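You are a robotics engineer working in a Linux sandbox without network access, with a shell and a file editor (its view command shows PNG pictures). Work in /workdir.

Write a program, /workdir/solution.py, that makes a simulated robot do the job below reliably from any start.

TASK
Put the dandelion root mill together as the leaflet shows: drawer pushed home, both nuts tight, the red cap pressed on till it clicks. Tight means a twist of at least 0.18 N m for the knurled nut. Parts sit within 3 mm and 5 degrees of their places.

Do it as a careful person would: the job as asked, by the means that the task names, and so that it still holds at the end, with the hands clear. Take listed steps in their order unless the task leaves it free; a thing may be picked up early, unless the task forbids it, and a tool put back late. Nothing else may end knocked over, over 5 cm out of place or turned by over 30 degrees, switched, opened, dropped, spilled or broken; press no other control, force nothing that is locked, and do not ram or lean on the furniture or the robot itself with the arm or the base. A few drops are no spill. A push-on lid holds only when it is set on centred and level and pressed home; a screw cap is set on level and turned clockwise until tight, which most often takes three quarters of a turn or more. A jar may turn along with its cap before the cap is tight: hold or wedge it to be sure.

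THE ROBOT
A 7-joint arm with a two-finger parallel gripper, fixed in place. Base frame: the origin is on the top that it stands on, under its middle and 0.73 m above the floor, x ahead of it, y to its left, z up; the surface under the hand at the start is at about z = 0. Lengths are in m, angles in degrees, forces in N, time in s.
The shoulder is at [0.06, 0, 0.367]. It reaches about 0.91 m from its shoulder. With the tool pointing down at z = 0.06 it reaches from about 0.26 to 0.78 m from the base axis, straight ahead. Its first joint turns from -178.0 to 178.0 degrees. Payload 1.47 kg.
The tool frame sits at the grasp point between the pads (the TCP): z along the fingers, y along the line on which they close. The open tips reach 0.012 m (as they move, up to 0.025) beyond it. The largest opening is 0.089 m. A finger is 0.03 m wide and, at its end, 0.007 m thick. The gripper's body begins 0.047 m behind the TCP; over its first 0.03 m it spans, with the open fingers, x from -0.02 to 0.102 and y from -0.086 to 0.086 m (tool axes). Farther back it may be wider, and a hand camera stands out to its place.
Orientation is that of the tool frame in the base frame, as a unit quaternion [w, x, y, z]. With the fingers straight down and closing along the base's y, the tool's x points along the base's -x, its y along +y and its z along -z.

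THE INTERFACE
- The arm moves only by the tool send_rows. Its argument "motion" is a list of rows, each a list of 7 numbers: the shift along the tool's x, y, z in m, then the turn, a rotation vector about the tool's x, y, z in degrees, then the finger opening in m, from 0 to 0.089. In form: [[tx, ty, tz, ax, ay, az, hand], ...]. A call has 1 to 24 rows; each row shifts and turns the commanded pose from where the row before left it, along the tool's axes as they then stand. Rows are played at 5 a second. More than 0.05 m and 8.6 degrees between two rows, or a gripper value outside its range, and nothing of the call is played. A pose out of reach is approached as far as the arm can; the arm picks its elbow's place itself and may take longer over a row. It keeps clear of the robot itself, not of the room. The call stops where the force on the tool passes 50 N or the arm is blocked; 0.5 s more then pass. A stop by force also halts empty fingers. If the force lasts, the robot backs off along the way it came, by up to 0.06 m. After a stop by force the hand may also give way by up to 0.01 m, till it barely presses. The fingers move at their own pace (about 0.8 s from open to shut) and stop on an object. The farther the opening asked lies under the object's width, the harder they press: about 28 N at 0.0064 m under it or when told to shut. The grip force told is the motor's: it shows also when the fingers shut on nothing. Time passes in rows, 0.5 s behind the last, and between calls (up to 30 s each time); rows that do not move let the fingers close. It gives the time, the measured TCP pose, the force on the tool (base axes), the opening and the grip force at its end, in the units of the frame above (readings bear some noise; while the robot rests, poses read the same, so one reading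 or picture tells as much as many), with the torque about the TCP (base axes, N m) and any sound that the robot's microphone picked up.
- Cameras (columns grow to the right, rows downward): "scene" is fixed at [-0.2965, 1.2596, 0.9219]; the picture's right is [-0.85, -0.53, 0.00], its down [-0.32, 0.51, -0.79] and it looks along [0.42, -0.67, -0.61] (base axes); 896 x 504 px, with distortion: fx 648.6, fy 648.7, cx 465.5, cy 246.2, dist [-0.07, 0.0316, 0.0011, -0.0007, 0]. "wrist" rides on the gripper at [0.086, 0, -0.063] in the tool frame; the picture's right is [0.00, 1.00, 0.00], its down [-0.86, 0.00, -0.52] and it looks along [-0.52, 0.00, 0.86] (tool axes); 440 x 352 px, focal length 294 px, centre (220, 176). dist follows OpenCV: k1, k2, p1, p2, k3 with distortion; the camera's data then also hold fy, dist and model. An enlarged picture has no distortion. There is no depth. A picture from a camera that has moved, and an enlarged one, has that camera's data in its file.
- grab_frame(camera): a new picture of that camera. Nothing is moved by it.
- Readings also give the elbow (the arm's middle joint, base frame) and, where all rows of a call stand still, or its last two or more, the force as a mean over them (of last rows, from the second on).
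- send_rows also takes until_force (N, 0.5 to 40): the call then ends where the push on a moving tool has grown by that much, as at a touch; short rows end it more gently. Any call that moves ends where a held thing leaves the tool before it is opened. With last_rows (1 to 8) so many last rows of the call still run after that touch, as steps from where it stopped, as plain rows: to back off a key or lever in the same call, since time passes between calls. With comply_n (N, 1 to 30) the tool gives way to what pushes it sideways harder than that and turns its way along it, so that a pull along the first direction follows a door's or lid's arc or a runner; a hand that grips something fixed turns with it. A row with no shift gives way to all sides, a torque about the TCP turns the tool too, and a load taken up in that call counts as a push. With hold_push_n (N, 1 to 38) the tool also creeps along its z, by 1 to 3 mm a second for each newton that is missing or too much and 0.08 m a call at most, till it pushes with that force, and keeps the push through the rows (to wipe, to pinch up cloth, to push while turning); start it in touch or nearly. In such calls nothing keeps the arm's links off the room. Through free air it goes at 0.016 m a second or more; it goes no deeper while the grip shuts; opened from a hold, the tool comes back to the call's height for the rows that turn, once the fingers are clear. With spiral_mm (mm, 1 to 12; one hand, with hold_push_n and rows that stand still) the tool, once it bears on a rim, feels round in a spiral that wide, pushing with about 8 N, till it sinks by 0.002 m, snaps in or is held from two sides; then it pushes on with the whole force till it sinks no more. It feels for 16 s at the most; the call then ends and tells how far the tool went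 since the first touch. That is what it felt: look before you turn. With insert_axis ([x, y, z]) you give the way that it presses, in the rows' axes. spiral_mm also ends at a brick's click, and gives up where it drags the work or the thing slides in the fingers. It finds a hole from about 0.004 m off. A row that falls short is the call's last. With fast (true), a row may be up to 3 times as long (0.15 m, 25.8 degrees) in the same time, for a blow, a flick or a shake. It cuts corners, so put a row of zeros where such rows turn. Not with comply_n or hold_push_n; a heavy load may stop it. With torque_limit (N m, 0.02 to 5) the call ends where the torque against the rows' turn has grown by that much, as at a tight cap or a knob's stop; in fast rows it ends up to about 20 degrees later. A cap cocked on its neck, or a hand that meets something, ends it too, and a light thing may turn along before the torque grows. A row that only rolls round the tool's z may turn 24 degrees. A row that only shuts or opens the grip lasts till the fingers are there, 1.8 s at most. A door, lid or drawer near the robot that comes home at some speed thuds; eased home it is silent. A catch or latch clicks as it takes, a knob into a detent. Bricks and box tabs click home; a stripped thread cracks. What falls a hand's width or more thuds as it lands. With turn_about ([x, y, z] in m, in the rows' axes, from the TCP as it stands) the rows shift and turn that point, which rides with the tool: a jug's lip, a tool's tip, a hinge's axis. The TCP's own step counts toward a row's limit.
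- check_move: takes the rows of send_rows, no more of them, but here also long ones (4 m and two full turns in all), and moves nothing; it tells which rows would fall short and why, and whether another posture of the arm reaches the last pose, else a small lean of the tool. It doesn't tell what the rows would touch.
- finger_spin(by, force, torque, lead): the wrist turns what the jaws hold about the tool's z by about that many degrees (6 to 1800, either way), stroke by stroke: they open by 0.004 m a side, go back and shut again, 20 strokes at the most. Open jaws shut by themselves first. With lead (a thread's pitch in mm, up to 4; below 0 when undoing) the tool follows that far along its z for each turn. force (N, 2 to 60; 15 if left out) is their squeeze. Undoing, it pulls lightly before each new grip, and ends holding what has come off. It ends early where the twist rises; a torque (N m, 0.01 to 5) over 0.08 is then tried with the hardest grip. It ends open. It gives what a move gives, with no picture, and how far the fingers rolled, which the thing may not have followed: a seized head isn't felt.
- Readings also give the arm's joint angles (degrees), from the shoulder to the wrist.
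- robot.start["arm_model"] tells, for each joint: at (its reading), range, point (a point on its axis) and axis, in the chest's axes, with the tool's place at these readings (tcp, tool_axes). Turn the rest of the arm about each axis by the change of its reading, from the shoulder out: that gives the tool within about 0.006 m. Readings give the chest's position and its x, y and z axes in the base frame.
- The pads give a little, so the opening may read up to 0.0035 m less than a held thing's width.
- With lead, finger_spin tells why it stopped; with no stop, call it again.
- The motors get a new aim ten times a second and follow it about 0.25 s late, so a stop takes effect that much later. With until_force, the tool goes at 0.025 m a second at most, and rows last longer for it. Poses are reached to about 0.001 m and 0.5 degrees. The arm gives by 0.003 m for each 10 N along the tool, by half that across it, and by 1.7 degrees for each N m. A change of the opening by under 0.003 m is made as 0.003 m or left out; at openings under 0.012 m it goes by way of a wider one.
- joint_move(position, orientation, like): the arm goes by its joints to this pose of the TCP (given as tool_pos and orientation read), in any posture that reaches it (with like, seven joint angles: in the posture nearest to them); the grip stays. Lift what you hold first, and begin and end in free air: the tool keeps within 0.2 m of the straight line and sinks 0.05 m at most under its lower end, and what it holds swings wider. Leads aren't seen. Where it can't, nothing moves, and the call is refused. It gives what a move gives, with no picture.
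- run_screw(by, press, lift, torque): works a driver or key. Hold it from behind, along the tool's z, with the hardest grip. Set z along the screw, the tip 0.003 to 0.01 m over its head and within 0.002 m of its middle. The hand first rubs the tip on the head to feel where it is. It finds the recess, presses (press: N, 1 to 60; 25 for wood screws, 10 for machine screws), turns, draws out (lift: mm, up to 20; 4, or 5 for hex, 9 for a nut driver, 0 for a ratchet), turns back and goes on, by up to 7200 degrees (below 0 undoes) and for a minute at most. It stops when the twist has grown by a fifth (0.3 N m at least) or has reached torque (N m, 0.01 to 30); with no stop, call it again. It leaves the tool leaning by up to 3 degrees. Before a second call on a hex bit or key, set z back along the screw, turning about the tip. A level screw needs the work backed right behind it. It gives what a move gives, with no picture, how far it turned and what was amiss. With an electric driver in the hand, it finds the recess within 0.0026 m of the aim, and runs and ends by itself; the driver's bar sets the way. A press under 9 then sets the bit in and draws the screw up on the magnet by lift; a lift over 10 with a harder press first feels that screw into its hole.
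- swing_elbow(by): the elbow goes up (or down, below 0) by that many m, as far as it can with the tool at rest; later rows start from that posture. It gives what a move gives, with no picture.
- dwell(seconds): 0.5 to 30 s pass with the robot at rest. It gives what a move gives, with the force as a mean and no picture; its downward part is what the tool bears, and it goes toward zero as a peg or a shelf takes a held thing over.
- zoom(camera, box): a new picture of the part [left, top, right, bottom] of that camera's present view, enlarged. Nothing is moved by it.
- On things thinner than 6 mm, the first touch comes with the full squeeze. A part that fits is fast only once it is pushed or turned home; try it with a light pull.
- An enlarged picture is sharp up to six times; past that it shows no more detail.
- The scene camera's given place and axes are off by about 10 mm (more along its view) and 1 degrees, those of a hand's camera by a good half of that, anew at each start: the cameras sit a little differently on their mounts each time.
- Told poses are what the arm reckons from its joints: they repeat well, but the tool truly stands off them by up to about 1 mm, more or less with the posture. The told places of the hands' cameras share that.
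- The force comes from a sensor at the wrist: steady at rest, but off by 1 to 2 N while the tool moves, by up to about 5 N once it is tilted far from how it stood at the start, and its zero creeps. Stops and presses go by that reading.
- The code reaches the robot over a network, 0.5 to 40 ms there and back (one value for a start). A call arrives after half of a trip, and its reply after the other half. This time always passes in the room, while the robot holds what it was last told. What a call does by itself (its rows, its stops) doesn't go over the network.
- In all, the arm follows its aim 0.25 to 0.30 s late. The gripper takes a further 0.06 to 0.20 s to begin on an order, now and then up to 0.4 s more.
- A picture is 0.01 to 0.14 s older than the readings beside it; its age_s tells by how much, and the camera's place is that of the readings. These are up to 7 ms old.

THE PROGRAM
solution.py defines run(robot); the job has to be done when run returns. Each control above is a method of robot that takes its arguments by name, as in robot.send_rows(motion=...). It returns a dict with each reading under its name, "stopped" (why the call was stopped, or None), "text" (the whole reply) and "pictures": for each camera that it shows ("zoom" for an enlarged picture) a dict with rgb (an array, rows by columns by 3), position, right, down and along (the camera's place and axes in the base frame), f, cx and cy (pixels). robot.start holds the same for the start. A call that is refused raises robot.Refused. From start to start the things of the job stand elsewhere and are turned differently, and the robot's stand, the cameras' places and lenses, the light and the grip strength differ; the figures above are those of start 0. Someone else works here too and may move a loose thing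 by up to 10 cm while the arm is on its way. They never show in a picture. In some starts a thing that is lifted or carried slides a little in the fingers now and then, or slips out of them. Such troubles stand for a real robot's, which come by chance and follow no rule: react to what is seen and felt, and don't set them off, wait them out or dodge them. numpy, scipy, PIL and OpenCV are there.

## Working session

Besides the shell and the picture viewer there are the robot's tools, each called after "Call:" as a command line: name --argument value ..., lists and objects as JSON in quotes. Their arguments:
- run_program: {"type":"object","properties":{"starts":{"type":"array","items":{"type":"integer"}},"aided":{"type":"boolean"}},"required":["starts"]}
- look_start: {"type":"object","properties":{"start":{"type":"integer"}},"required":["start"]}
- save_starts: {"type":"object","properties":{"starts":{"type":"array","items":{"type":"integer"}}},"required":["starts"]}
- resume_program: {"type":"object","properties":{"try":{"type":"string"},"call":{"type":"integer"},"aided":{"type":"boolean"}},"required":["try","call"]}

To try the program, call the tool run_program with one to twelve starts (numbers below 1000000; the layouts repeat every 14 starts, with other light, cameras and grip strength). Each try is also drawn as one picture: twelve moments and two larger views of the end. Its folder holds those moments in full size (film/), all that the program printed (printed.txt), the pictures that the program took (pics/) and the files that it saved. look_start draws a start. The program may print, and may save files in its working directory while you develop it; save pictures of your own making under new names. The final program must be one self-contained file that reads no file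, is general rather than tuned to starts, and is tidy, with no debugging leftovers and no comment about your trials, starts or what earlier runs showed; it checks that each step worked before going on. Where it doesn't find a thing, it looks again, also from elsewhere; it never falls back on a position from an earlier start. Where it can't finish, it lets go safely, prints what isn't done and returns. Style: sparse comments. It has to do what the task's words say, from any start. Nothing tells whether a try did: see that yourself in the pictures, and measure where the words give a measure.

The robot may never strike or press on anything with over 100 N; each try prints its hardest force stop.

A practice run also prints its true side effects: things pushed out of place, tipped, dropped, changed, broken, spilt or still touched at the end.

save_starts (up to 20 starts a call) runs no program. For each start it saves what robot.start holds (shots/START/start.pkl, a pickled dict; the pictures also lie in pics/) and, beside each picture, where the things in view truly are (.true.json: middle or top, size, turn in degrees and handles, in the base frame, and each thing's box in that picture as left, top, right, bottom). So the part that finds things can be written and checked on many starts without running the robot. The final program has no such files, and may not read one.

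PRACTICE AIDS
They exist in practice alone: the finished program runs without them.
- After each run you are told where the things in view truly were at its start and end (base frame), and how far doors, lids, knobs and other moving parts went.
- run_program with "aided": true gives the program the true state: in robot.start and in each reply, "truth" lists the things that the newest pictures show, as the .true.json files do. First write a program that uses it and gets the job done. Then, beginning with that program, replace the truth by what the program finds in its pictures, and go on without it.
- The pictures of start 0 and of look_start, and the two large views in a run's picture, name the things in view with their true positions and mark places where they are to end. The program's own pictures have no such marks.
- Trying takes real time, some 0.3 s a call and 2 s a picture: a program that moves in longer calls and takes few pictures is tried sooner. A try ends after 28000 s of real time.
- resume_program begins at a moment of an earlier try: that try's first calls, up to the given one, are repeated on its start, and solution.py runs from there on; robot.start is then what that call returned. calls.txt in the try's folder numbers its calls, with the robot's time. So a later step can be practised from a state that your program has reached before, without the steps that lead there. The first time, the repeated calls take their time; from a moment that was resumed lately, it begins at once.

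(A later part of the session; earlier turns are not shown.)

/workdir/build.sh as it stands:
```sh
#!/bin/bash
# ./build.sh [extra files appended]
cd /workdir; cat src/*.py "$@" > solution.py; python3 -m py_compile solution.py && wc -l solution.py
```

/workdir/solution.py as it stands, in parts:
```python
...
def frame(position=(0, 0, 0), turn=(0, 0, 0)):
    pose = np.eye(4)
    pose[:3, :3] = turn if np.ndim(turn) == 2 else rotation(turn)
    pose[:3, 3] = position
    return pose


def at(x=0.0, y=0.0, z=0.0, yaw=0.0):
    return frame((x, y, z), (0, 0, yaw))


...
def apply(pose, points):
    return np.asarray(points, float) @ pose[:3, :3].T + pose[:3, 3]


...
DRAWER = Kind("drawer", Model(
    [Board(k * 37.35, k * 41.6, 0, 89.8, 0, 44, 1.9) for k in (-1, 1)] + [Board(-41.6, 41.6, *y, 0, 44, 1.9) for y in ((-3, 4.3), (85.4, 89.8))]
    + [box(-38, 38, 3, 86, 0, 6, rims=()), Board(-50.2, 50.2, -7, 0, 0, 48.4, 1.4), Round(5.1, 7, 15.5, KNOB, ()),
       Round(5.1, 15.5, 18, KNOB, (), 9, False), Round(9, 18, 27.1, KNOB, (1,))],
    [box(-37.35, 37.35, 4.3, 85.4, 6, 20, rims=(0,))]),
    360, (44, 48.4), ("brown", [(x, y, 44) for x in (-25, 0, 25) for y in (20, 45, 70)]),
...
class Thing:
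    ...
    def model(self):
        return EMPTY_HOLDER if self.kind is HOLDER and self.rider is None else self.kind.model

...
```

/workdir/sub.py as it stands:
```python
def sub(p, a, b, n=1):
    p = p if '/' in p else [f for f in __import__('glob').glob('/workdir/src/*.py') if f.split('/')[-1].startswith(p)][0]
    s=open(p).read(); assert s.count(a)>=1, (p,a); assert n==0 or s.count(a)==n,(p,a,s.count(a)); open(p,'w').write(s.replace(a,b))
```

```bash
cd /workdir && cat src/g_mill.py
```

```text
# ---------------------------------------------------------------- the job

SPINDLE_SEAT, NUT_SEAT, PLAY, TIGHT, TRIES = 66.0, 136.0, 2.8, 0.28, 10
DROOP = frame((0, 0, 0.7), (0, 4, 0))


class Assembly(Handling):
    """The leaflet's steps. Seats are poses in the mill's frame."""

    def __init__(self, robot):
        super().__init__(robot)
        self.drawer, self.holder, self.hopper, self.bridge = Thing(DRAWER), Thing(HOLDER), Thing(HOPPER), Thing(BRIDGE)
        self.crank, self.burr, self.nuts = Thing(CRANK), Thing(BURR), [Thing(NUT), Thing(NUT)]
        self.collar, self.cap, self.spindle = Thing(COLLAR), Thing(CAP), Thing(SPINDLE)
        self.loose = [self.drawer, self.holder, self.hopper, self.bridge, self.crank, self.burr, *self.nuts, self.collar, self.cap]
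        self.things += self.loose + [self.spindle]
        self.spindle.base, self.holder.rider = self.holder, self.spindle
        self.nut_tools, self.tip, self.clicks_before_cap = {}, at(z=SPINDLE_SEAT), 0
        self.todo = [
            ("finding the mill", self.locate_mill),
            ("finding the parts", self.survey),
            ("the drawer in its slot", self.slide_drawer_in),
            ("the drawer pushed home", self.push_drawer_home),
            ("the ring burr", lambda: self.stack(self.burr, at(z=SOCKET), 8)),
            ("the spindle", lambda: self.stack(self.spindle, at(z=SPINDLE_SEAT), 29)),
            ("the hopper", lambda: self.stack(self.hopper, at(z=DECK), 100, 5)),
            ("the bridge", self.fit_bridge),
            ("the left nut", lambda: self.start_nut(self.nuts[0], -STUD_X)),
            ("the left nut run down", lambda: self.run_down(self.nuts[0])),
            ("the right nut", lambda: self.start_nut(self.nuts[1], STUD_X)),
            ("both nuts tight", self.tighten_nuts),
            ("the collar", lambda: self.stack(self.collar, at(z=148), 39)),
            ("the crank", self.fit_crank),
            ("the cap", lambda: self.stack(self.cap, at(z=179.5), 7.5)),
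            ("the cap pressed on", self.press_cap),
            ("the crank in line with the bridge", self.aim_crank)]

    def survey(self):
        self.find([thing for thing in self.loose if not thing.fitted and (thing.kind is not HOLDER or thing.rider)])

    def seatings(self, thing, hold, width, seat, rise):
        """The turns of a seat, given in the base frame, that the hand can serve with this hold; the handiest come first."""
        def effort(pose):
            tool = pose @ inverse(hold)
            room = min(self.room(raised(tool, up), width + 9, [thing]) for up in (0, rise / 2, rise))
            reached = all(self.arm.chain.solve(p) is not None for p in (tool, raised(tool, rise), tool @ at(z=-HOVER)))
            return abs(self.arm.chain.roll(tool)) + 6 * max(0, 12 - room) if reached and room > 0.5 else np.inf

        rolled = thing is self.spindle and thing.near is not None
        poses = [seat @ at(yaw=yaw) for yaw in range(0, 360, 15 if rolled else thing.kind.part.period or 15)]
        rated = sorted(((effort(pose), k) for k, pose in enumerate(poses)))
        return [poses[k] for cost, k in rated if cost < np.inf]

    def fetch(self, thing, seat, rise):
        """Takes a thing up, after standing it up or moving it if need be; gives the seat as turned to suit the grip."""
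        def suits(hold, grip):
            return not thing.kind.period or self.seatings(thing, hold @ thing.kind.rest, grip.width, self.mill.pose @ seat, rise)

        for _ in range(12):
            if self.held is thing:
                break
            self.locate(thing)
            kind = thing.kind
            option = self.best_grasp(thing, kind.grips, suits=suits) or self.best_grasp(thing, kind.rightings)
            if option is None:
                self.shift(thing)
            elif self.take(thing, option) and kind.rightings:
                self.stand_up(option[0])
        if self.held is not thing:
            raise Trouble(f"the {thing.kind.name} couldn't be taken up")
        rest = thing.kind.rest
        self.hold, thing.pose, thing.kind = self.hold @ rest, thing.pose @ rest, thing.kind.part
        seats = self.seatings(thing, self.hold, self.width, self.mill.pose @ seat, rise)
        if not seats:
            raise Trouble(f"the {thing.kind.name} can't reach its seat in this grip")
        return inverse(self.mill.pose) @ seats[0]

    def line_up(self, thing, seat, rise):
        """Brings a thing over its seat; gives the seat's pose as the camera shows it from there."""
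        seat = self.fetch(thing, seat, rise)
        self.travel(self.mill.pose @ raised(seat, rise) @ inverse(self.hold))
        if not self.check_hold():
            raise Trouble(f"the {thing.kind.name} couldn't be made out in the fingers")
        mill = self.measure_mill()
        pose = mill @ seat
        if thing in (self.collar, self.crank, self.cap):
            tip = self.measure_tip(mill)
            pose = at(*tip[:2, 3], pose[2, 3], yaw_of(pose) + wrap(yaw_of(tip) - yaw_of(pose), 90) * (thing is self.crank))
        if self.room(pose @ inverse(self.hold), self.width + 9, [thing]) < 0:
            raise Trouble(f"the {thing.kind.name} has slid in the fingers")
        return pose

    def measure_mill(self):
        """The mill's pose as the camera shows it from here, which takes out the arm's own errors."""
        others = self.surroundings([self.mill])
        mill, share = fit(IRONWORK, self.mill.pose, [self.picture()], 2.5, (3, 3, 1, FIXED, FIXED, 1), others)
        return mill if share > 0.4 else self.mill.pose

    def measure_tip(self, mill):
        """Where the spindle's tip stands and how its square is turned; where it is hidden, as it was last seen."""
        pose, others = mill @ self.tip, self.surroundings([self.spindle])
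        view = self.picture(SPINDLE_TIP, pose, 8)
        if view.shows(apply(pose, ring_of(3.5, 113) + ring_of(2, 121)), others).mean() < 0.9:
            return pose
        tip, share = max((fit(SPINDLE_TIP, pose @ at(*off, 0, yaw), [view], 2, (2, 2, FIXED, FIXED, FIXED, 10), others)
                          for yaw in (0, -22, 22, 45) for off in crosswise(1.5)), key=SHARE)
        if share > 0.6:
            self.tip = inverse(mill) @ tip
        return mill @ self.tip

    def height_over(self, seat):
        return (inverse(seat) @ self.arm.pose @ self.hold)[2, 3]

    def strayed(self, seat):
        return np.linalg.norm((inverse(seat) @ self.arm.pose @ self.hold)[:2, 3]) > 4

    def ease(self, zero):
        """Gives way to what pushes the hand."""
        self.arm.dwell()
        push = self.arm.force - zero
        if np.linalg.norm(push) > 2:
            self.arm.move(shifted(self.arm.aim, push * (0.15, 0.15, 0.25)))

    def lower(self, seat, entry, tolerance=3):
        """Lowers the held thing onto its seat, feeling round for the hole wherever it catches on a rim."""
        arm, thing = self.arm, self.held
        arm.move(raised(seat, entry + 4) @ inverse(self.hold), step=4, until_force=5)
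        arm.rest()
        zero = arm.force
        for force in (4, 8, 8, 8, 8, 8):
            height = self.height_over(seat)
            arm.move(raised(arm.aim, -height - 1.5), step=1.2, until_force=force)
            if self.height_over(seat) > max(tolerance, height - 1.5):
                self.check_hold()
                if self.height_over(seat) > tolerance and not self.strayed(seat):
                    arm.feel_round()
            self.ease(zero)
            if self.strayed(seat):
                break
            if self.height_over(seat) < tolerance and self.holding():
                return
        arm.move(raised(arm.aim, entry + 10 - self.height_over(seat)), step=4, until_force=15)
        raise Trouble(f"the {thing.kind.name} didn't go down on its seat")

    def sound(self, seat, entry):
        """Feels for a seat along the line of sight: the camera sees a thing that is held aslant only from the side."""
        along = unit(self.arm.aim[:3, 2] * (1, 1, 0))
        for pose in (shifted(seat, off * along) for off in (0, 3, -3, 6, -6)):
            self.arm.follow([raised(self.arm.aim, 3), raised(pose, entry - 3) @ inverse(self.hold)], step=3, until_force=6)
            self.arm.move(raised(pose, entry - 16) @ inverse(self.hold), step=0.6, until_force=4)
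            if self.height_over(pose) < entry - 13:
                return pose
        return seat

    def measure(self, thing, pose, spreads):
        """A fitted thing's pose in close pictures, or None. Looks from elsewhere while it seems to be off its seat."""
        top, side, seen = apply(pose, thing.model.middle), azimuth(self.arm.pose[:3, 0]), None
        for turn in (None, 70, -70):
            if turn is not None and not self.look_at(top, (200, 260), (0, -15), [side + turn + k for k in (0, -20, 20)]):
                continue
            view, others = self.picture(thing.model, pose, 10), self.surroundings([thing])
            fitted, share = max((fit(thing.model, raised(pose, up), [view], 2.5, spreads, others) for up in (0, -2.5, 2.5, 6)),
                                key=SHARE)
            if share > 0.5:
                seen = fitted
                if apart(seen, pose) < PLAY:
                    break
        return seen

    def confirm(self, thing, pose):
        """Checks in a picture that a thing sits on its seat."""
        seen = self.measure(thing, pose, (1, 1, 1.5, 1, 1.5, 3))
        if seen is None or apart(seen, pose) > PLAY:
            thing.lose(pose[:3, 3])
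            thing.pose = seen
            raise Trouble(f"the {thing.kind.name} isn't on its seat")
        thing.pose, thing.fitted = pose, True

    def stack(self, thing, seat, entry, short=0.0):
        """Sets a thing on a seat that it starts to pass onto at the height `entry` over it."""
        pose = self.line_up(thing, raised(seat, short), entry + 20)
        if thing is self.spindle and lean_of(self.hold) < 140:
            self.lower(self.sound(pose, entry), entry - 20)
        else:
            self.lower(pose, entry)
        self.let_go()
        self.confirm(thing, raised(pose, -short))

    def slide_drawer_in(self):
        """Enters the drawer on a slope, which takes it over low things that lie before the mill."""
        arm, drawer = self.arm, self.drawer
        way = [frame((0, y, 15.2 - 0.123 * (y + 52)), (-7, 0, 0)) for y in (-152, -130, -111)] + [at(0, -88, FOOT + 3)]
        for thing in self.loose[1:]:
            if thing.pose is not None and min(clearance(drawer.model, self.mill.pose @ p, thing.model, thing.pose) for p in way) < 3:
                self.shift(thing)
        mill = self.line_up(drawer, way[0], 40) @ inverse(way[0])
        poses = [mill @ pose @ inverse(self.hold) for pose in way]
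        if not (arm.move(poses[0], step=4, until_force=5) and arm.follow(poses[1:], step=2.5, turn=1.5, until_force=6)):
            arm.move(poses[0], step=8)
            raise Trouble("the drawer caught on its way in")
        arm.move(raised(poses[-1], -4), step=1, until_force=3)
        self.let_go()
        drawer.fitted = True

    def push_drawer_home(self):
        arm, drawer = self.arm, self.drawer
        home = self.mill.pose @ at(0, -50, FOOT)
        inward = home[:3, 1]
        arm.fingers(0)
        for side, reach in ((-90, 15), (0, 7), (180, 7)):
            end = home @ tool_down((0, -27 - reach, 15), side) @ at(z=-tip_depth(0))
            start = shifted(end, -55 * inward)
            if all(arm.chain.solve(pose) is not None and self.room(pose, 0, [drawer]) > 3 for pose in (start, end)):
                break
        self.travel(raised(start, 30))
        if not arm.move(start, step=4, until_force=5):
            raise Trouble("something lies before the drawer")
        zero = arm.force
        arm.move(shifted(end, -6 * inward), step=4, until_force=25)
        for force in (15, 38):
            arm.dwell()
            arm.move(shifted(end, force / 2 * inward), step=1, until_force=float(np.clip(force - (zero - arm.force) @ inward, 2, 40)))
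            arm.dwell()
            if (end - arm.pose)[:3, 3] @ inward < 1.8:
                break
        arm.follow([shifted(end, -15 * inward), raised(shifted(end, -35 * inward), 70)], step=12)
        seen = self.measure(drawer, home, (1, 5, 0.3, 0.3, 0.3, 2))
        if seen is None or apart(seen, home) > PLAY:
            raise Trouble("the drawer isn't home")
        drawer.pose = home

    def fit_bridge(self):
        """Draws the bridge against its studs, away from the crank's side: the crank's weight leans the spindle the other way."""
        pose = self.line_up(self.bridge, at(z=128), 79)
        self.lower(pose, 59)
        self.arm.move(shifted(self.arm.aim, -3 * self.mill.pose[:3, 0]), step=0.4, until_force=5)
        self.let_go()
        self.confirm(self.bridge, shifted(pose, -0.7 * self.mill.pose[:3, 0]))

    def start_nut(self, nut, x):
        """Sets a nut on its stud and gives it the first turns."""
        arm = self.arm
        pose = self.line_up(nut, at(x, 0, NUT_SEAT), 35)
        if 180 - lean_of(self.hold) > 2 or abs(self.hold[0, 3]) > 3.5:
            raise Trouble("the nut has slid in the fingers")
        self.lower(pose, STUD_TOP - NUT_SEAT, 10)
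        self.held = None
        arm.spin(720, TIGHT)
        nut.pose, nut.fitted, self.nut_tools[nut] = pose, True, arm.pose
        if self.nut_height(nut) is None and self.measure(nut, raised(pose, 4), (0.3, 0.3, 5, FIXED, FIXED, FIXED)) is None:
            nut.lose(pose[:3, 3])
            raise Trouble("the nut isn't on its stud")

    def nut_height(self, nut):
        """How far a nut stands over its seat, or None where it isn't seen on its stud."""
        seat = self.measure_mill() @ inverse(self.mill.pose) @ nut.pose
        view, others = self.picture(nut.model, raised(seat, 3), 10), self.surroundings([nut])
        seen, share = max((fit(nut.model, raised(seat, up), [view], 2, (0.3, 0.3, 5, FIXED, FIXED, FIXED), others)
                           for up in (0, 2, 4, 6, 8)), key=SHARE)
        return seen[2, 3] - seat[2, 3] if share > 0.5 else None

    def turn_nut(self, nut, by):
        """Goes back to a nut if need be and turns it; tells whether it came tight."""
        arm, tool = self.arm, self.nut_tools[nut]
        if apart(arm.pose, tool) > 1:
            arm.fingers(38)
            self.travel(raised(tool, 25))
            if not arm.move(tool, step=3, until_force=5):
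                raise Trouble("the fingers didn't get round the nut")
        tight = arm.spin(by, TIGHT)
        self.nut_tools[nut] = raised(arm.pose, max(0.0, NUT_SEAT + 29 - arm.pose[2, 3]))
        return tight

    def run_down(self, nut):
        """Leaves the first nut just short of the bridge: tightened alone it would lever the far end up."""
        for _ in range(8):
            height = self.nut_height(nut)
            if height is not None and height < 1.1:
                return
            if self.turn_nut(nut, 180 if height is None else 360 * min(height - 0.6, 2.4)):
                self.turn_nut(nut, -360)
        raise Trouble("the nut doesn't run down its stud")

    def tighten_nuts(self):
        for nut in (self.nuts[1], self.nuts[0], self.nuts[1]):
            if not any(self.turn_nut(nut, 900) for _ in range(5)):
                raise Trouble("a nut doesn't come tight")
            height = self.nut_height(nut)
            if height is None or height > 2.5:
                self.turn_nut(nut, -360)
                raise Trouble("a nut binds above its seat")
        self.arm.move(raised(self.arm.aim, 60), step=15)

    def turn_crank(self):
        """Turns the held crank about the spindle till it points to the right, along the bridge."""
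        pose = self.arm.aim @ self.hold
        turn = wrap(yaw_of(self.mill.pose) - yaw_of(self.arm.pose @ self.hold))
        self.arm.move(pose @ at(yaw=turn) @ inverse(self.hold), turn=2, torque_limit=0.6)

    def fit_crank(self):
        if self.held is None:
            self.look_at(apply(self.mill.pose @ self.tip, (0, 0, 105)), (170, 220), (0, -15))
            self.measure_tip(self.measure_mill())
        pose = self.line_up(self.crank, at(z=164), 43)
        self.lower(pose, 23)
        self.turn_crank()
        self.let_go()
        self.tip, self.clicks_before_cap = at(*self.tip[:3, 3]), self.arm.clicks
        self.confirm(self.crank, at(*pose[:3, 3], yaw_of(self.mill.pose)) @ DROOP)

    def press_cap(self):
        """Presses the cap with the shut finger tips, ever harder and always straight down, till it clicks."""
        arm = self.arm
        tool = tool_down(apply(self.cap.pose, (0, 0, 17)), azimuth(arm.aim[:3, 0])) @ at(z=-tip_depth(0))
        if arm.clicks == self.clicks_before_cap:
            arm.fingers(0)
            self.travel(raised(tool, 15))
            zero = arm.force
            arm.move(raised(tool, -3), step=2, until_force=3)
            for _ in range(12):
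                push = arm.force - zero
                if arm.clicks > self.clicks_before_cap or push[2] > 41:
                    break
                arm.move(shifted(arm.aim, 0.15 * push * (1, 1, 0) - 2.5 * UP))
            arm.follow([tool, raised(tool, 50)], step=10)
        if arm.clicks == self.clicks_before_cap:
            raise Trouble("the cap didn't click")

    def aim_crank(self):
        """Checks that the crank still points along the bridge, and turns it back where it doesn't."""
        crank = self.crank
        for _ in range(3):
            self.look_at(crank.middle, (230, 280), (-15, 0))
            view, others = self.picture(crank.model, crank.pose, 25), self.surroundings([crank])
            seen, share = max((fit(crank.model, upright(crank.pose, 164) @ at(yaw=yaw) @ DROOP, [view], 3, (1, 1, 1, 1, 2, 10), others)
                               for yaw in range(-42, 43, 6)), key=SHARE)
            if share < 0.4:
                raise Trouble("the crank couldn't be made out")
            crank.pose = at(*crank.pose[:2, 3], 164, yaw_of(seen))
            if abs(wrap(yaw_of(seen) - yaw_of(self.mill.pose))) < 2:
                return
            option = self.best_grasp(crank, CRANK.grips)
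            if option is not None:
                self.travel(self.grasp_pose(crank.pose, *option) @ at(z=-45))
                self.close_on(crank, self.grasp_pose(crank.pose, *option), option[0])
                self.turn_crank()
                self.let_go()
        raise Trouble("the crank doesn't stay in line")

    def recover(self):
        """Empties the hand after a step has gone wrong, and notes where a lost thing fell."""
        arm, thing = self.arm, self.held
        arm.rest()
        if thing is not None and not self.holding():
            self.held = None
            thing.lose(apply(arm.pose @ self.hold, thing.model.middle))
        elif thing is not None and thing.kind is not SPINDLE:
            self.put_aside()
        self.straighten()

    def put_spindle_back(self):
        if self.held is self.spindle:
            for pose in self.seatings(self.spindle, self.hold, self.width, raised(self.holder.pose, 12), 30)[:1]:
                self.travel(raised(pose, 30) @ inverse(self.hold))
                self.check_hold()
                self.lower(pose, 8)
                self.let_go()

    def withdraw(self):
        self.arm.move(raised(self.arm.aim, max(0.0, 330 - self.arm.aim[2, 3])), step=20)

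    def build(self):
        failures = 0
        while self.todo and failures < TRIES:
            try:
                if failures:
                    self.recover()
                self.todo[0][1]()
                del self.todo[0]
                failures = 0
            except Exception as trouble:
                failures += getattr(trouble, "weight", 1)
                print(f"{self.todo[0][0]}: {trouble}")
        for step in (self.recover, self.put_spindle_back) * bool(self.todo) + (self.withdraw,):
            with suppress(Trouble, self.robot.Refused):
                step()
        print("Not done: " + "; ".join(name for name, _ in self.todo) if self.todo else "The mill is put together.")


def run(robot):
    Assembly(robot).build()
```

```bash
cd /workdir && cat py && cat > tmp/q1.py <<'EOF'
from devlib import *
import solution as S
import numpy as np
for yaw in (5.5,-5.5,174.5,185.5,-90, -84,-96):
    turn = S.frame(turn=(0,90,0))@S.at(yaw=yaw)
    c = S.apply(turn,S.DRAWER.model.cloud); c[:,2]-=c[:,2].min()
    low=c[c[:,2]<0.6]
    print(yaw, low.min(0).round(1), low.max(0).round(1), c.min(0).round(1), c.max(0).round(1))
EOF
./py tmp/q1.py
```

```text
#!/bin/bash
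cd /workdir; PYTHONPATH=$PYTHONPATH:/workdir OMP_NUM_THREADS=1 OPENBLAS_NUM_THREADS=1 exec python3 "$@"
5.5 [ 0.  -2.2  0. ] [48.4  1.3  0.3] [ -0.  -27.8   0. ] [ 48.4  93.4 100.7]
-5.5 [ 0.  -8.3  0. ] [48.4 85.4  0.4] [ -0.  -27.8   0. ] [ 48.4  93.4 100.7]
174.5 [ 0.  -1.3  0. ] [48.4  2.2  0.3] [ -0.  -93.4   0. ] [ 48.4  27.8 100.7]
185.5 [  0.  -85.4   0. ] [48.4  8.3  0.4] [ -0.  -93.4   0. ] [ 48.4  27.8 100.7]
-90 [  0.  -41.6   0. ] [44.  41.6  0. ] [ -0.  -50.2   0. ] [ 48.4  50.2 116.9]
-84 [  0. -32.   0.] [ 44.  -27.8   0.4] [ -0.  -50.7   0. ] [ 48.4  50.8 121.5]
-96 [ 0.  27.8  0. ] [44.  32.   0.4] [ -0.  -50.8   0. ] [ 48.4  50.7 121.5]
```

```bash
cd /workdir && python3 - <<'EOF'
from sub import sub
sub('b', "((5.5, (22, 38, 76), 44), (174.5, (22, -38, 76), 44), (-90, (24.2, 0, 84), 48.4))", "((-5.5, (22, 38, 73), 44), (185.5, (22, -38, 73), 44), (-90, (24.2, 0, 84), 48.4))")
EOF
./build.sh tmp/log.py tmp/tip.py; cat tmp/log.py | head -60
```

```text
1976 solution.py


# ======== dev logging (not part of the final program)
import pickle as _pk, re as _re, traceback as _tb, time as _time, sys as _sys
np.set_printoptions(precision=1, suppress=True, linewidth=200)
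_L = open('log.txt', 'w'); _PICS = []; _S = dict(n=0, A=None, pic=None)
def _log(*a):
    print(_re.sub(r'(?<=\S) +', ' ', ' '.join(map(str, (_S['n'], *a)))).replace('[ ', '[').replace(' ]', ']').replace('-0. ', '0 ').replace('-0.]', '0]').replace('0. ', '0 ').replace('0.]', '0]'), file=_L, flush=True)
_KNOWN = ('clock', 'tool_pos', 'orientation', 'ft_force', 'ft_torque', 'finger_gap', 'finger_force', 'joint angles', 'elbow', 'chest', 'joints allow', 'mean force', 'out of reach, approached as far as the arm can: row 1')
class _Spy:
    def __init__(s, r): s._r = r; s.start = r.start; s.Refused = r.Refused
    def __getattr__(s, name):
        f = getattr(s._r, name)
        def g(**k):
            _S['n'] += 1
            out = f(**k); A = _S['A']; _S['t'] = out.get('clock', _S.get('t'))
            if name in ('zoom', 'grab_frame'):
                _S['pic'] = _S['n']
                if out.get('truth'): _S['truth'] = out['truth']
                return out
            extra = ' | '.join(l for l in out['text'].split('\n') if l.strip() and not l.startswith(_KNOWN))
            opts = {a: b for a, b in k.items() if a not in ('motion', 'position', 'orientation', 'like', 'seconds')}
            p = np.array(out['tool_pos']) * 1000
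            if A is not None and A.mill.pose is not None: p = apply(inverse(A.mill.pose), p)
            for a, b in (('the force on the tool changed by as much as was asked', 'FORCE'), ("; the commanded pose now lies on the row's line, as far along as the tool got", '')):
                extra = extra.replace(a, b)
            F = np.array(out['ft_force'])
            if A is not None and A.mill.pose is not None: F = F @ A.mill.pose[:3, :3]
            extra = _re.sub(r'stopped in row \d+: FORCE', 'F!', extra); opts.pop('insert_axis', 0)
            if abs(out['joint angles'][2]) > 45 and name != 'dwell': _log('  elbow', name, np.array(out['joint angles']))
            opts = {a: round(b, 1) if isinstance(b, float) and b > 1 else b for a, b in opts.items() if a not in ('lead', 'force', 'torque')}
            extra = extra.replace('stopped: the twist at the wrist rose to the torque asked for', 'TIGHT').replace('stopped in row 1: it sank and bears again, or is held from two sides; the commanded pose is now the measured one', 'SANK').replace('the tool went since the first touch', 'went')
            if name != 'swing_elbow' and (set(opts) - {'until_force', 'like'} or extra or np.linalg.norm(F) > 3.5):
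                _log(f"  {name[:6]}{len(k.get('motion', '')) or ''} {','.join(f'{a[:5]}={b}' for a, b in opts.items())} m={p} F={F} Tz={out['ft_torque'][2]} g={out['finger_gap']*1000:.1f} {extra[:420]}")
            return out
        return g
def _d(a, b):
    d = inverse(a) @ b; return f"{d[:3,3]} {rotvec(d)}"
def _wrap(cls, name, after=None, say=1):
    f = getattr(cls, name)
    def g(self, *a, **k):
        names = [x.kind.name for x in a if isinstance(x, Thing)]
        if say and name in ('shift', 'put_aside', 'find', 'recover', 'stand_up'): _log(name, *names)
        st = dict(hold=self.hold, pose=a[0].pose if names else None)
        r = f(self, *a, **k)
        if after: after(self, a, r, st)
        return r
    setattr(cls, name, g)
_fit = fit
_BEST = {}
def fit(model, pose, views, reach=4.0, spreads=FLAT, others=(), about=None):
    r = _fit(model, pose, views, reach, spreads, others, about)
    f = _sys._getframe(1)
    while f.f_code.co_name in ('<genexpr>', '<listcomp>', 'fitted'): f = f.f_back
    who = f.f_code.co_name
    if who not in ('rate', 'find_mill', 'find_leaflet'):
        A = _S['A']; key = _S['pic']
        if key not in _BEST or r[1] > _BEST[key]['share']:
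            _BEST[key] = dict(n=key, who=who, pic=dict(views[0].picture), mount=views[0].mount.copy(), before=_BEST.get(key, dict(before=pose))['before'], after=r[0], share=r[1],
                          model=([k for k, v in globals().items() if v is model or getattr(v, 'model', None) is model] + [f'{k}.falls[{i}]' for k, v in globals().items() if isinstance(v, Kind) for i, f in enumerate(v.falls) if f.model is model])[:1], tool=A.arm.pose, gap=A.arm.gap)
```

Call:
run_program --starts '[2,7,0,9]' --aided true

```text
start 2: the program ran to its end; ended at 177 s after 87 calls; force stops 0; side effects: none; picture: runs/034_start2/film.png
truly, at the start (base frame, m): grounds drawer middle [0.312, 0.133, 0.024], turned 157.0 degrees; ring burr middle [0.772, 0.16, 0.011], turned -78.0 degrees; burr spindle middle [0.538, 0.352, 0.073], turned 7.0 degrees; mill hopper middle [0.16, 0.406, 0.023], turned 25.0 degrees; bearing bridge middle [0.531, 0.239, 0.01], turned 28.0 degrees; spacer collar middle [0.008, 0.283, 0.008], turned -77.0 degrees; mill crank middle [0.654, 0.368, 0.017], turned 119.0 degrees; knurled nut middle [0.692, 0.239, 0.008], turned -32.0 degrees; knurled nut middle [0.466, 0.101, 0.008], turned -10.0 degrees; spindle cap middle [0.088, 0.31, 0.009], turned 91.0 degrees; spindle holder middle [0.538, 0.352, 0.01], turned 7.0 degrees; mill leaflet middle [0.686, 0.56, 0.133], turned 1.0 degrees
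truly, at the end (base frame, m): grounds drawer middle [0.369, 0.353, 0.034], turned 0.0 degrees; ring burr middle [0.772, 0.16, 0.011], turned -78.0 degrees; burr spindle middle [0.538, 0.352, 0.073], turned 7.0 degrees; mill hopper middle [0.16, 0.406, 0.023], turned 25.0 degrees; bearing bridge middle [0.531, 0.239, 0.01], turned 28.0 degrees; spacer collar middle [0.008, 0.283, 0.008], turned -77.0 degrees; mill crank middle [0.654, 0.368, 0.017], turned 119.0 degrees; knurled nut middle [0.692, 0.239, 0.008], turned -32.0 degrees; knurled nut middle [0.466, 0.101, 0.008], turned -10.0 degrees; spindle cap middle [0.088, 0.31, 0.009], turned 91.0 degrees; spindle holder middle [0.538, 0.352, 0.01], turned 7.0 degrees
The mill is put together.

start 7: the program ran to its end; ended at 175 s after 86 calls; force stops 0; side effects: none; picture: runs/034_start7/film.png
truly, at the start (base frame, m): grounds drawer middle [0.062, 0.287, 0.024], turned -170.0 degrees; ring burr middle [0.349, 0.207, 0.011], turned 81.0 degrees; burr spindle middle [0.469, 0.366, 0.073], turned 0.0 degrees; mill hopper middle [0.149, 0.503, 0.023], turned -126.0 degrees; bearing bridge middle [0.456, 0.253, 0.01], turned -70.0 degrees; spacer collar middle [0.208, 0.276, 0.008], turned -87.0 degrees; mill crank middle [0.574, 0.273, 0.017], turned 108.0 degrees; knurled nut middle [0.342, 0.554, 0.008], turned -20.0 degrees; knurled nut middle [0.337, 0.138, 0.008], turned 110.0 degrees; spindle cap middle [0.271, 0.485, 0.009], turned 126.0 degrees; spindle holder middle [0.469, 0.366, 0.01], turned 0.0 degrees; mill leaflet middle [0.61, 0.591, 0.133], turned 0.0 degrees
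truly, at the end (base frame, m): grounds drawer middle [0.32, 0.353, 0.034], turned 0.0 degrees; ring burr middle [0.349, 0.207, 0.011], turned 81.0 degrees; burr spindle middle [0.469, 0.366, 0.073], turned 0.0 degrees; mill hopper middle [0.149, 0.503, 0.023], turned -126.0 degrees; bearing bridge middle [0.456, 0.253, 0.01], turned -70.0 degrees; spacer collar middle [0.208, 0.276, 0.008], turned -87.0 degrees; mill crank middle [0.574, 0.273, 0.017], turned 108.0 degrees; knurled nut middle [0.342, 0.554, 0.008], turned -20.0 degrees; knurled nut middle [0.337, 0.138, 0.008], turned 110.0 degrees; spindle cap middle [0.271, 0.485, 0.009], turned 126.0 degrees; spindle holder middle [0.469, 0.366, 0.01], turned 0.0 degrees
The mill is put together.

start 0: the program ran to its end; ended at 912 s after 606 calls; force stops 0; side effects: none; picture: runs/034_start0/film.png
truly, at the start (base frame, m): grounds drawer middle [0.231, 0.592, 0.024], turned 56.0 degrees; ring burr middle [0.293, 0.183, 0.011], turned 175.0 degrees; burr spindle middle [0.494, 0.381, 0.073], turned -105.0 degrees; mill hopper middle [0.486, 0.571, 0.023], turned -77.0 degrees; bearing bridge middle [0.397, 0.141, 0.01], turned -107.0 degrees; spacer collar middle [0.268, 0.701, 0.008], turned -103.0 degrees; mill crank middle [0.192, 0.334, 0.017], turned 146.0 degrees; knurled nut middle [0.203, 0.099, 0.008], turned -96.0 degrees; knurled nut middle [0.289, 0.113, 0.008], turned 96.0 degrees; spindle cap middle [0.357, 0.721, 0.009], turned 24.0 degrees
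truly, at the end (base frame, m): grounds drawer middle [0.094, 0.583, 0.024], turned 87.0 degrees; ring burr middle [0.293, 0.183, 0.011], turned 175.0 degrees; burr spindle middle [0.494, 0.381, 0.073], turned -105.0 degrees; mill hopper middle [0.486, 0.571, 0.023], turned -77.0 degrees; bearing bridge middle [0.397, 0.141, 0.01], turned -107.0 degrees; spacer collar middle [0.268, 0.701, 0.008], turned -103.0 degrees; mill crank middle [0.192, 0.334, 0.017], turned 146.0 degrees; knurled nut middle [0.203, 0.099, 0.008], turned -96.0 degrees; knurled nut middle [0.289, 0.113, 0.008], turned 96.0 degrees; spindle cap middle [0.357, 0.721, 0.009], turned 24.0 degrees; mill leaflet middle [0.55, 0.075, 0.133], turned -89.0 degrees
tip: something lies where the drawer was to go
tip: the drawer wasn't found
tip: the drawer wasn't found
tip: the drawer wasn't found
Not done: tip; the drawer in its slot; the drawer pushed home

start 9: the program ran to its end; ended at 196 s after 101 calls; force stops 0; side effects: none; picture: runs/034_start9/film.png
truly, at the start (base frame, m): grounds drawer middle [0.226, 0.147, 0.024], turned -5.0 degrees; ring burr middle [0.44, 0.084, 0.011], turned -134.0 degrees; burr spindle middle [0.506, 0.32, 0.073], turned 14.0 degrees; mill hopper middle [0.207, 0.459, 0.023], turned 161.0 degrees; bearing bridge middle [0.616, 0.196, 0.01], turned 156.0 degrees; spacer collar middle [0.206, 0.278, 0.008], turned 143.0 degrees; mill crank middle [0.656, 0.393, 0.017], turned 9.0 degrees; knurled nut middle [0.507, 0.408, 0.008], turned -74.0 degrees; knurled nut middle [0.755, 0.27, 0.008], turned 158.0 degrees; spindle cap middle [0.054, 0.464, 0.009], turned -179.0 degrees; flower sign middle [-0.075, 0.365, 0.038], turned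 0.0 degrees; lettuce sign middle [-0.075, 0.309, 0.038], turned 0.0 degrees; leaf sign middle [-0.135, 0.365, 0.038], turned 0.0 degrees; root sign middle [-0.135, 0.309, 0.038], turned 0.0 degrees; sign holder middle [-0.105, 0.337, 0.01], turned 0.0 degrees
truly, at the end (base frame, m): grounds drawer middle [0.37, 0.303, 0.034], turned 0.0 degrees; ring burr middle [0.44, 0.084, 0.011], turned -134.0 degrees; burr spindle middle [0.506, 0.32, 0.073], turned 14.0 degrees; mill hopper middle [0.207, 0.459, 0.023], turned 161.0 degrees; bearing bridge middle [0.616, 0.196, 0.01], turned 156.0 degrees; spacer collar middle [0.206, 0.278, 0.008], turned 143.0 degrees; mill crank middle [0.656, 0.393, 0.017], turned 9.0 degrees; knurled nut middle [0.507, 0.408, 0.008], turned -74.0 degrees; knurled nut middle [0.755, 0.27, 0.008], turned 158.0 degrees; spindle cap middle [0.054, 0.464, 0.009], turned -179.0 degrees; spindle holder middle [0.506, 0.32, 0.01], turned 14.0 degrees
The mill is put together.
```

```bash
cd /workdir && for s in 2 7 9 0; do echo "--- $s"; grep -v "^[0-9]*  *send\|elbow" runs/034_start$s/log.txt | cut -c1-170 | head -42; done
```

```text
--- 2
0 == finding the mill (t=0 real=0)
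16 mill [371.1 373.2 -0.2] 0.0 mount [-2.1 11.2 10.7] [-0.2 0 0.1]
16 == finding the parts (t=41 real=70)
16 find
51 found
55 inspect True pic 55 share 0.73 [0.2 -0.1 -0.1] [0 0 -0.3] 
59 grip [20.5 1.4 57.3] gap 11.1 q [-6.3 42.9]
60 NO TIP
60 == the drawer in its slot (t=110 real=191)
64 hold True pic 64 share 0.76 [16.9 2.8 58.8] turn [0.6 -2.7 -0.1] gap 10.7 q [-16. -139.2]
65 mill pic 65 share 0.00 [0 0 0] yaw 0.0 lean 0.0
72 == the drawer pushed home (t=141 real=227)
84 dwell m=[0.2 -93.2 49.3] F=[-2.5 -33.3 15.1] Tz=0.05 g=0.0 
86 seen pic 86 share 0.92 [-1. -49.7 9.7] yaw 0.1 lean 0.4
87 end t 176.7 real 262 MB 195
--- 7
0 == finding the mill (t=0 real=0)
16 mill [320.5 372.6 0.1] -0.1 mount [0.7 -1.6 5.2] [0.5 -0.5 0.2]
16 == finding the parts (t=40 real=68)
16 find
52 found
57 inspect True pic 57 share 0.77 [0 0 -0.2] [0 0 -0.1] 
61 grip [20.3 1.4 57.3] gap 10.8 q [6.9 96.7]
62 NO TIP
62 == the drawer in its slot (t=116 real=198)
66 hold True pic 66 share 0.73 [16.5 2.3 61.2] turn [0.4 -3.4 -0.2] gap 10.8 q [-16. -132.7]
67 mill pic 67 share 0.00 [0 0 0] yaw -0.0 lean 0.0
74 == the drawer pushed home (t=146 real=236)
85 seen pic 85 share 0.91 [0 -49.9 9.7] yaw 0.1 lean 0.3
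86 end t 175.2 real 261 MB 196
--- 9
0 == finding the mill (t=0 real=0)
17 mill [368.8 321.1 -0.3] 0.3 mount [-3.2 1.9 -5.] [-0.2 -0.1 -0.3]
17 == finding the parts (t=42 real=71)
17 find
52 found
52 shift drawer
56 inspect True pic 56 share 0.80 [0.5 0.6 -0.2] [0 0 0.1] 
60 grip [-0.2 87.6 47.8] gap 4.0 q [-0.5 52.3]
61 put_aside
64 hold True pic 64 share 0.86 [-0.3 88.5 47.9] turn [-0.2 0.3 -0.5] gap 4.0 q [-18.8 -7.]
74 inspect True pic 74 share 0.72 [-0.3 -0.7 -0.3] [0 0 -0.1] 
78 grip [-20 -1.4 57.7] gap 11.2 q [-3.9 -7.]
79 NO TIP
79 == the drawer in its slot (t=148 real=228)
82 hold True pic 82 share 0.81 [-20.1 -0.3 57.6] turn [-0.3 -0.3 -0.5] gap 10.8 q [1.8 40.7]
90 == the drawer pushed home (t=173 real=257)
100 seen pic 100 share 0.95 [-0.6 -49.6 9.9] yaw -0.1 lean 0.2
101 end t 195.7 real 276 MB 196
--- 0
0 == finding the mill (t=0 real=0)
18 mill [373.3 429.3 -0.9] -90.3 mount [-2. 4.1 2.] [-0.3 0 -0.2]
18 == finding the parts (t=43 real=73)
18 find
54 found
54 shift drawer
58 inspect True pic 58 share 0.75 [-2.8 -0.4 -0.8] [0 0 -0.2] 
62 grip [-0.6 87.6 47.1] gap 4.0 q [-13.5 13.7]
63 put_aside
66 hold True pic 66 share 0.76 [-1.4 89.9 53.1] turn [-0.7 0.2 -0.3] gap 4.0 q [-8.2 0]
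71 shift drawer
75 inspect True pic 75 share 0.72 [-0.8 0.7 -1.2] [0 0 -0.5] 
79 grip [0.1 87.6 47.2] gap 4.0 q [-6.5 1.2]
80 put_aside
83 hold True pic 83 share 0.69 [-0.3 85.5 47.4] turn [0.1 0.1 0.6] gap 4.0 q [-7.5 1.]
88 shift drawer
92 inspect True pic 92 share 0.76 [0.3 -3.3 -0.8] [0 0 0] 
96 grip [-0.9 87.6 47.3] gap 4.0 q [-5.8 -0.1]
97 put_aside
100 hold True pic 100 share 0.69 [-0.7 85.2 48.3] turn [0.4 0.1 -0.2] gap 4.0 q [-6.9 -0.1]
105 shift drawer
109 inspect True pic 109 share 0.82 [-0.7 -3. -1.1] [0 0 -0.1] 
113 grip [0 87.6 47.1] gap 4.0 q [-5.7 0.3]
114 put_aside
117 hold True pic 117 share 0.74 [0.6 89.3 47.2] turn [-0.1 0.1 -0.3] gap 4.0 q [-6.7 0.7]
122 shift drawer
126 inspect True pic 126 share 0.80 [-0.6 0.4 -0.8] [0 0 -0.5] 
130 grip [-0.5 87.6 47.] gap 4.0 q [-5.2 1.6]
131 put_aside
134 hold True pic 134 share 0.66 [-0.7 84.3 48.5] turn [0.7 -0.4 0.5] gap 4.0 q [-5.9 1.]
139 shift drawer
143 inspect True pic 143 share 0.49 [-5. 84.8 -0.9] [0 0 -177.1] 
147 inspect True pic 147 share 0.72 [-0.5 89.4 -0.1] [0 0 177.5] 
151 inspect True pic 151 share 0.78 [-0.8 0.5 0] [0 0 -0.1] 
155 grip [-0.7 87.6 47.4] gap 4.0 q [-4.6 1.]
156 put_aside
159 hold True pic 159 share 0.75 [-1. 85.6 47.8] turn [0.1 0.1 0.2] gap 4.0 q [-5.8 1.1]
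164 shift drawer
168 inspect True pic 168 share 0.81 [-0.3 -3.4 -0.8] [0 0 -0.3] 
172 grip [-0.4 87.6 46.7] gap 4.0 q [-4.8 1.8]
173 put_aside
176 hold True pic 176 share 0.72 [-1.1 87. 47.4] turn [0.3 0 0.4] gap 4.0 q [-4.4 2.6]
```

```bash
cd /workdir && tail -n +43 runs/034_start0/log.txt | grep -v elbow | cut -c1-190 | sed -n '12,70p'
```

```text
193 hold True pic 193 share 0.79 [-2.7 88.9 48.7] turn [0 0.3 0.3] gap 4.0 q [-4.9 2.1]
195 send_r10 until=3 m=[-156.1 -337.6 48.5] F=[-0.2 0.1 0.3] Tz=0.02 g=4.0 F!
198 shift drawer
202 inspect True pic 202 share 0.76 [-0.1 0 -1.2] [0 0 -0.2] 
206 grip [0.4 87.6 46.5] gap 4.0 q [-3.7 2.5]
207 put_aside
210 hold True pic 210 share 0.73 [0.2 89.9 46.6] turn [-0.2 0.1 -0.6] gap 4.0 q [-3.2 3.]
212 send_r10 until=3 m=[-153.6 -338.6 46.7] F=[-0.4 0.1 0.5] Tz=0.01 g=4.0 F!
215 shift drawer
219 inspect True pic 219 share 0.66 [0.5 90.5 -2.] [0 0 179.] 
223 inspect True pic 223 share 0.72 [-0.8 90.2 1.1] [0 0 -180] 
227 inspect True pic 227 share 0.76 [-0.4 0.2 0.3] [0 0 0] 
231 grip [-0.4 87.6 47.3] gap 4.0 q [-3.8 3.1]
232 put_aside
235 hold True pic 235 share 0.79 [0.2 86.7 47.7] turn [0.1 0.2 -0.3] gap 4.0 q [-3.2 2.8]
236 send_r6 until=4 m=[-154.5 -336. 69.3] F=[-0.2 0.1 0.3] Tz=0.0 g=0.0 F!
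236 TROUBLE something lies where the drawer was to go
236 recover
237 find
359 found ('drawer', 0, None)
359 TROUBLE the drawer wasn't found
359 recover
360 find
482 found ('drawer', 0, None)
482 TROUBLE the drawer wasn't found
482 recover
483 find
604 found ('drawer', 0, None)
604 TROUBLE the drawer wasn't found
604 recover
606 end t 912.3 real 2674 MB 422
```

```bash
cd /workdir && for d in runs/031_* runs/032_*; do echo -n "$(basename $d): "; grep -h "^[0-9]* shift" $d/log.txt | cut -d' ' -f3- | sort | uniq -c | tr '\n' ';' | tr -s ' '; echo; done; grep -v "^[0-9]*  *send\|elbow" runs/032_start56/log.txt | cut -c1-150 | sed -n '4,14p'
```

```text
031_start36:  1 crank;
031_start37:  1 drawer; 1 nut;
031_start38: 
031_start39:  1 nut;
031_start40:  1 nut;
031_start41:  1 bridge;
031_start42:  1 cap; 1 collar; 1 nut;
031_start43: 
031_start44:  1 ring burr;
031_start45:  1 crank;
032_start46:  1 nut;
032_start47:  1 ring burr;
032_start48:  1 hopper; 1 nut;
032_start49:  1 bridge; 1 nut;
032_start50:  1 crank;
032_start51:  1 drawer; 1 nut;
032_start52: 
032_start53:  1 drawer; 1 nut;
032_start54:  1 nut;
032_start55:  1 bridge; 1 crank;
032_start56:  1 cap; 1 collar; 1 nut;
032_start57: 
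17 find
52 found
52 == the drawer in its slot (t=66 real=297)
56 inspect True pic 56 share 0.76 [-0.4 -0.4 0.2] [0 0 0.1] 
60 grip [-21. -1.4 57.5] gap 10.8 q [-8.2 8.4]
66 hold True pic 66 share 0.80 [-19.6 0.2 57.8] turn [-0.2 0 0.1] gap 10.8 q [-26. 136.8]
74 == the drawer pushed home (t=136 real=364)
83 dwell m=[-0.2 -91.6 49.1] F=[2.8 -11.1 4.7] Tz=-0.06 g=0.0 
85 seen pic 85 share 0.96 [1.1 -49.8 9.3] yaw 0.1 lean 0.4
85 == the ring burr (t=161 real=390)
90 inspect True pic 90 share 0.94 [-0.9 0.2 0.7] [0 0 -0.1] 
```

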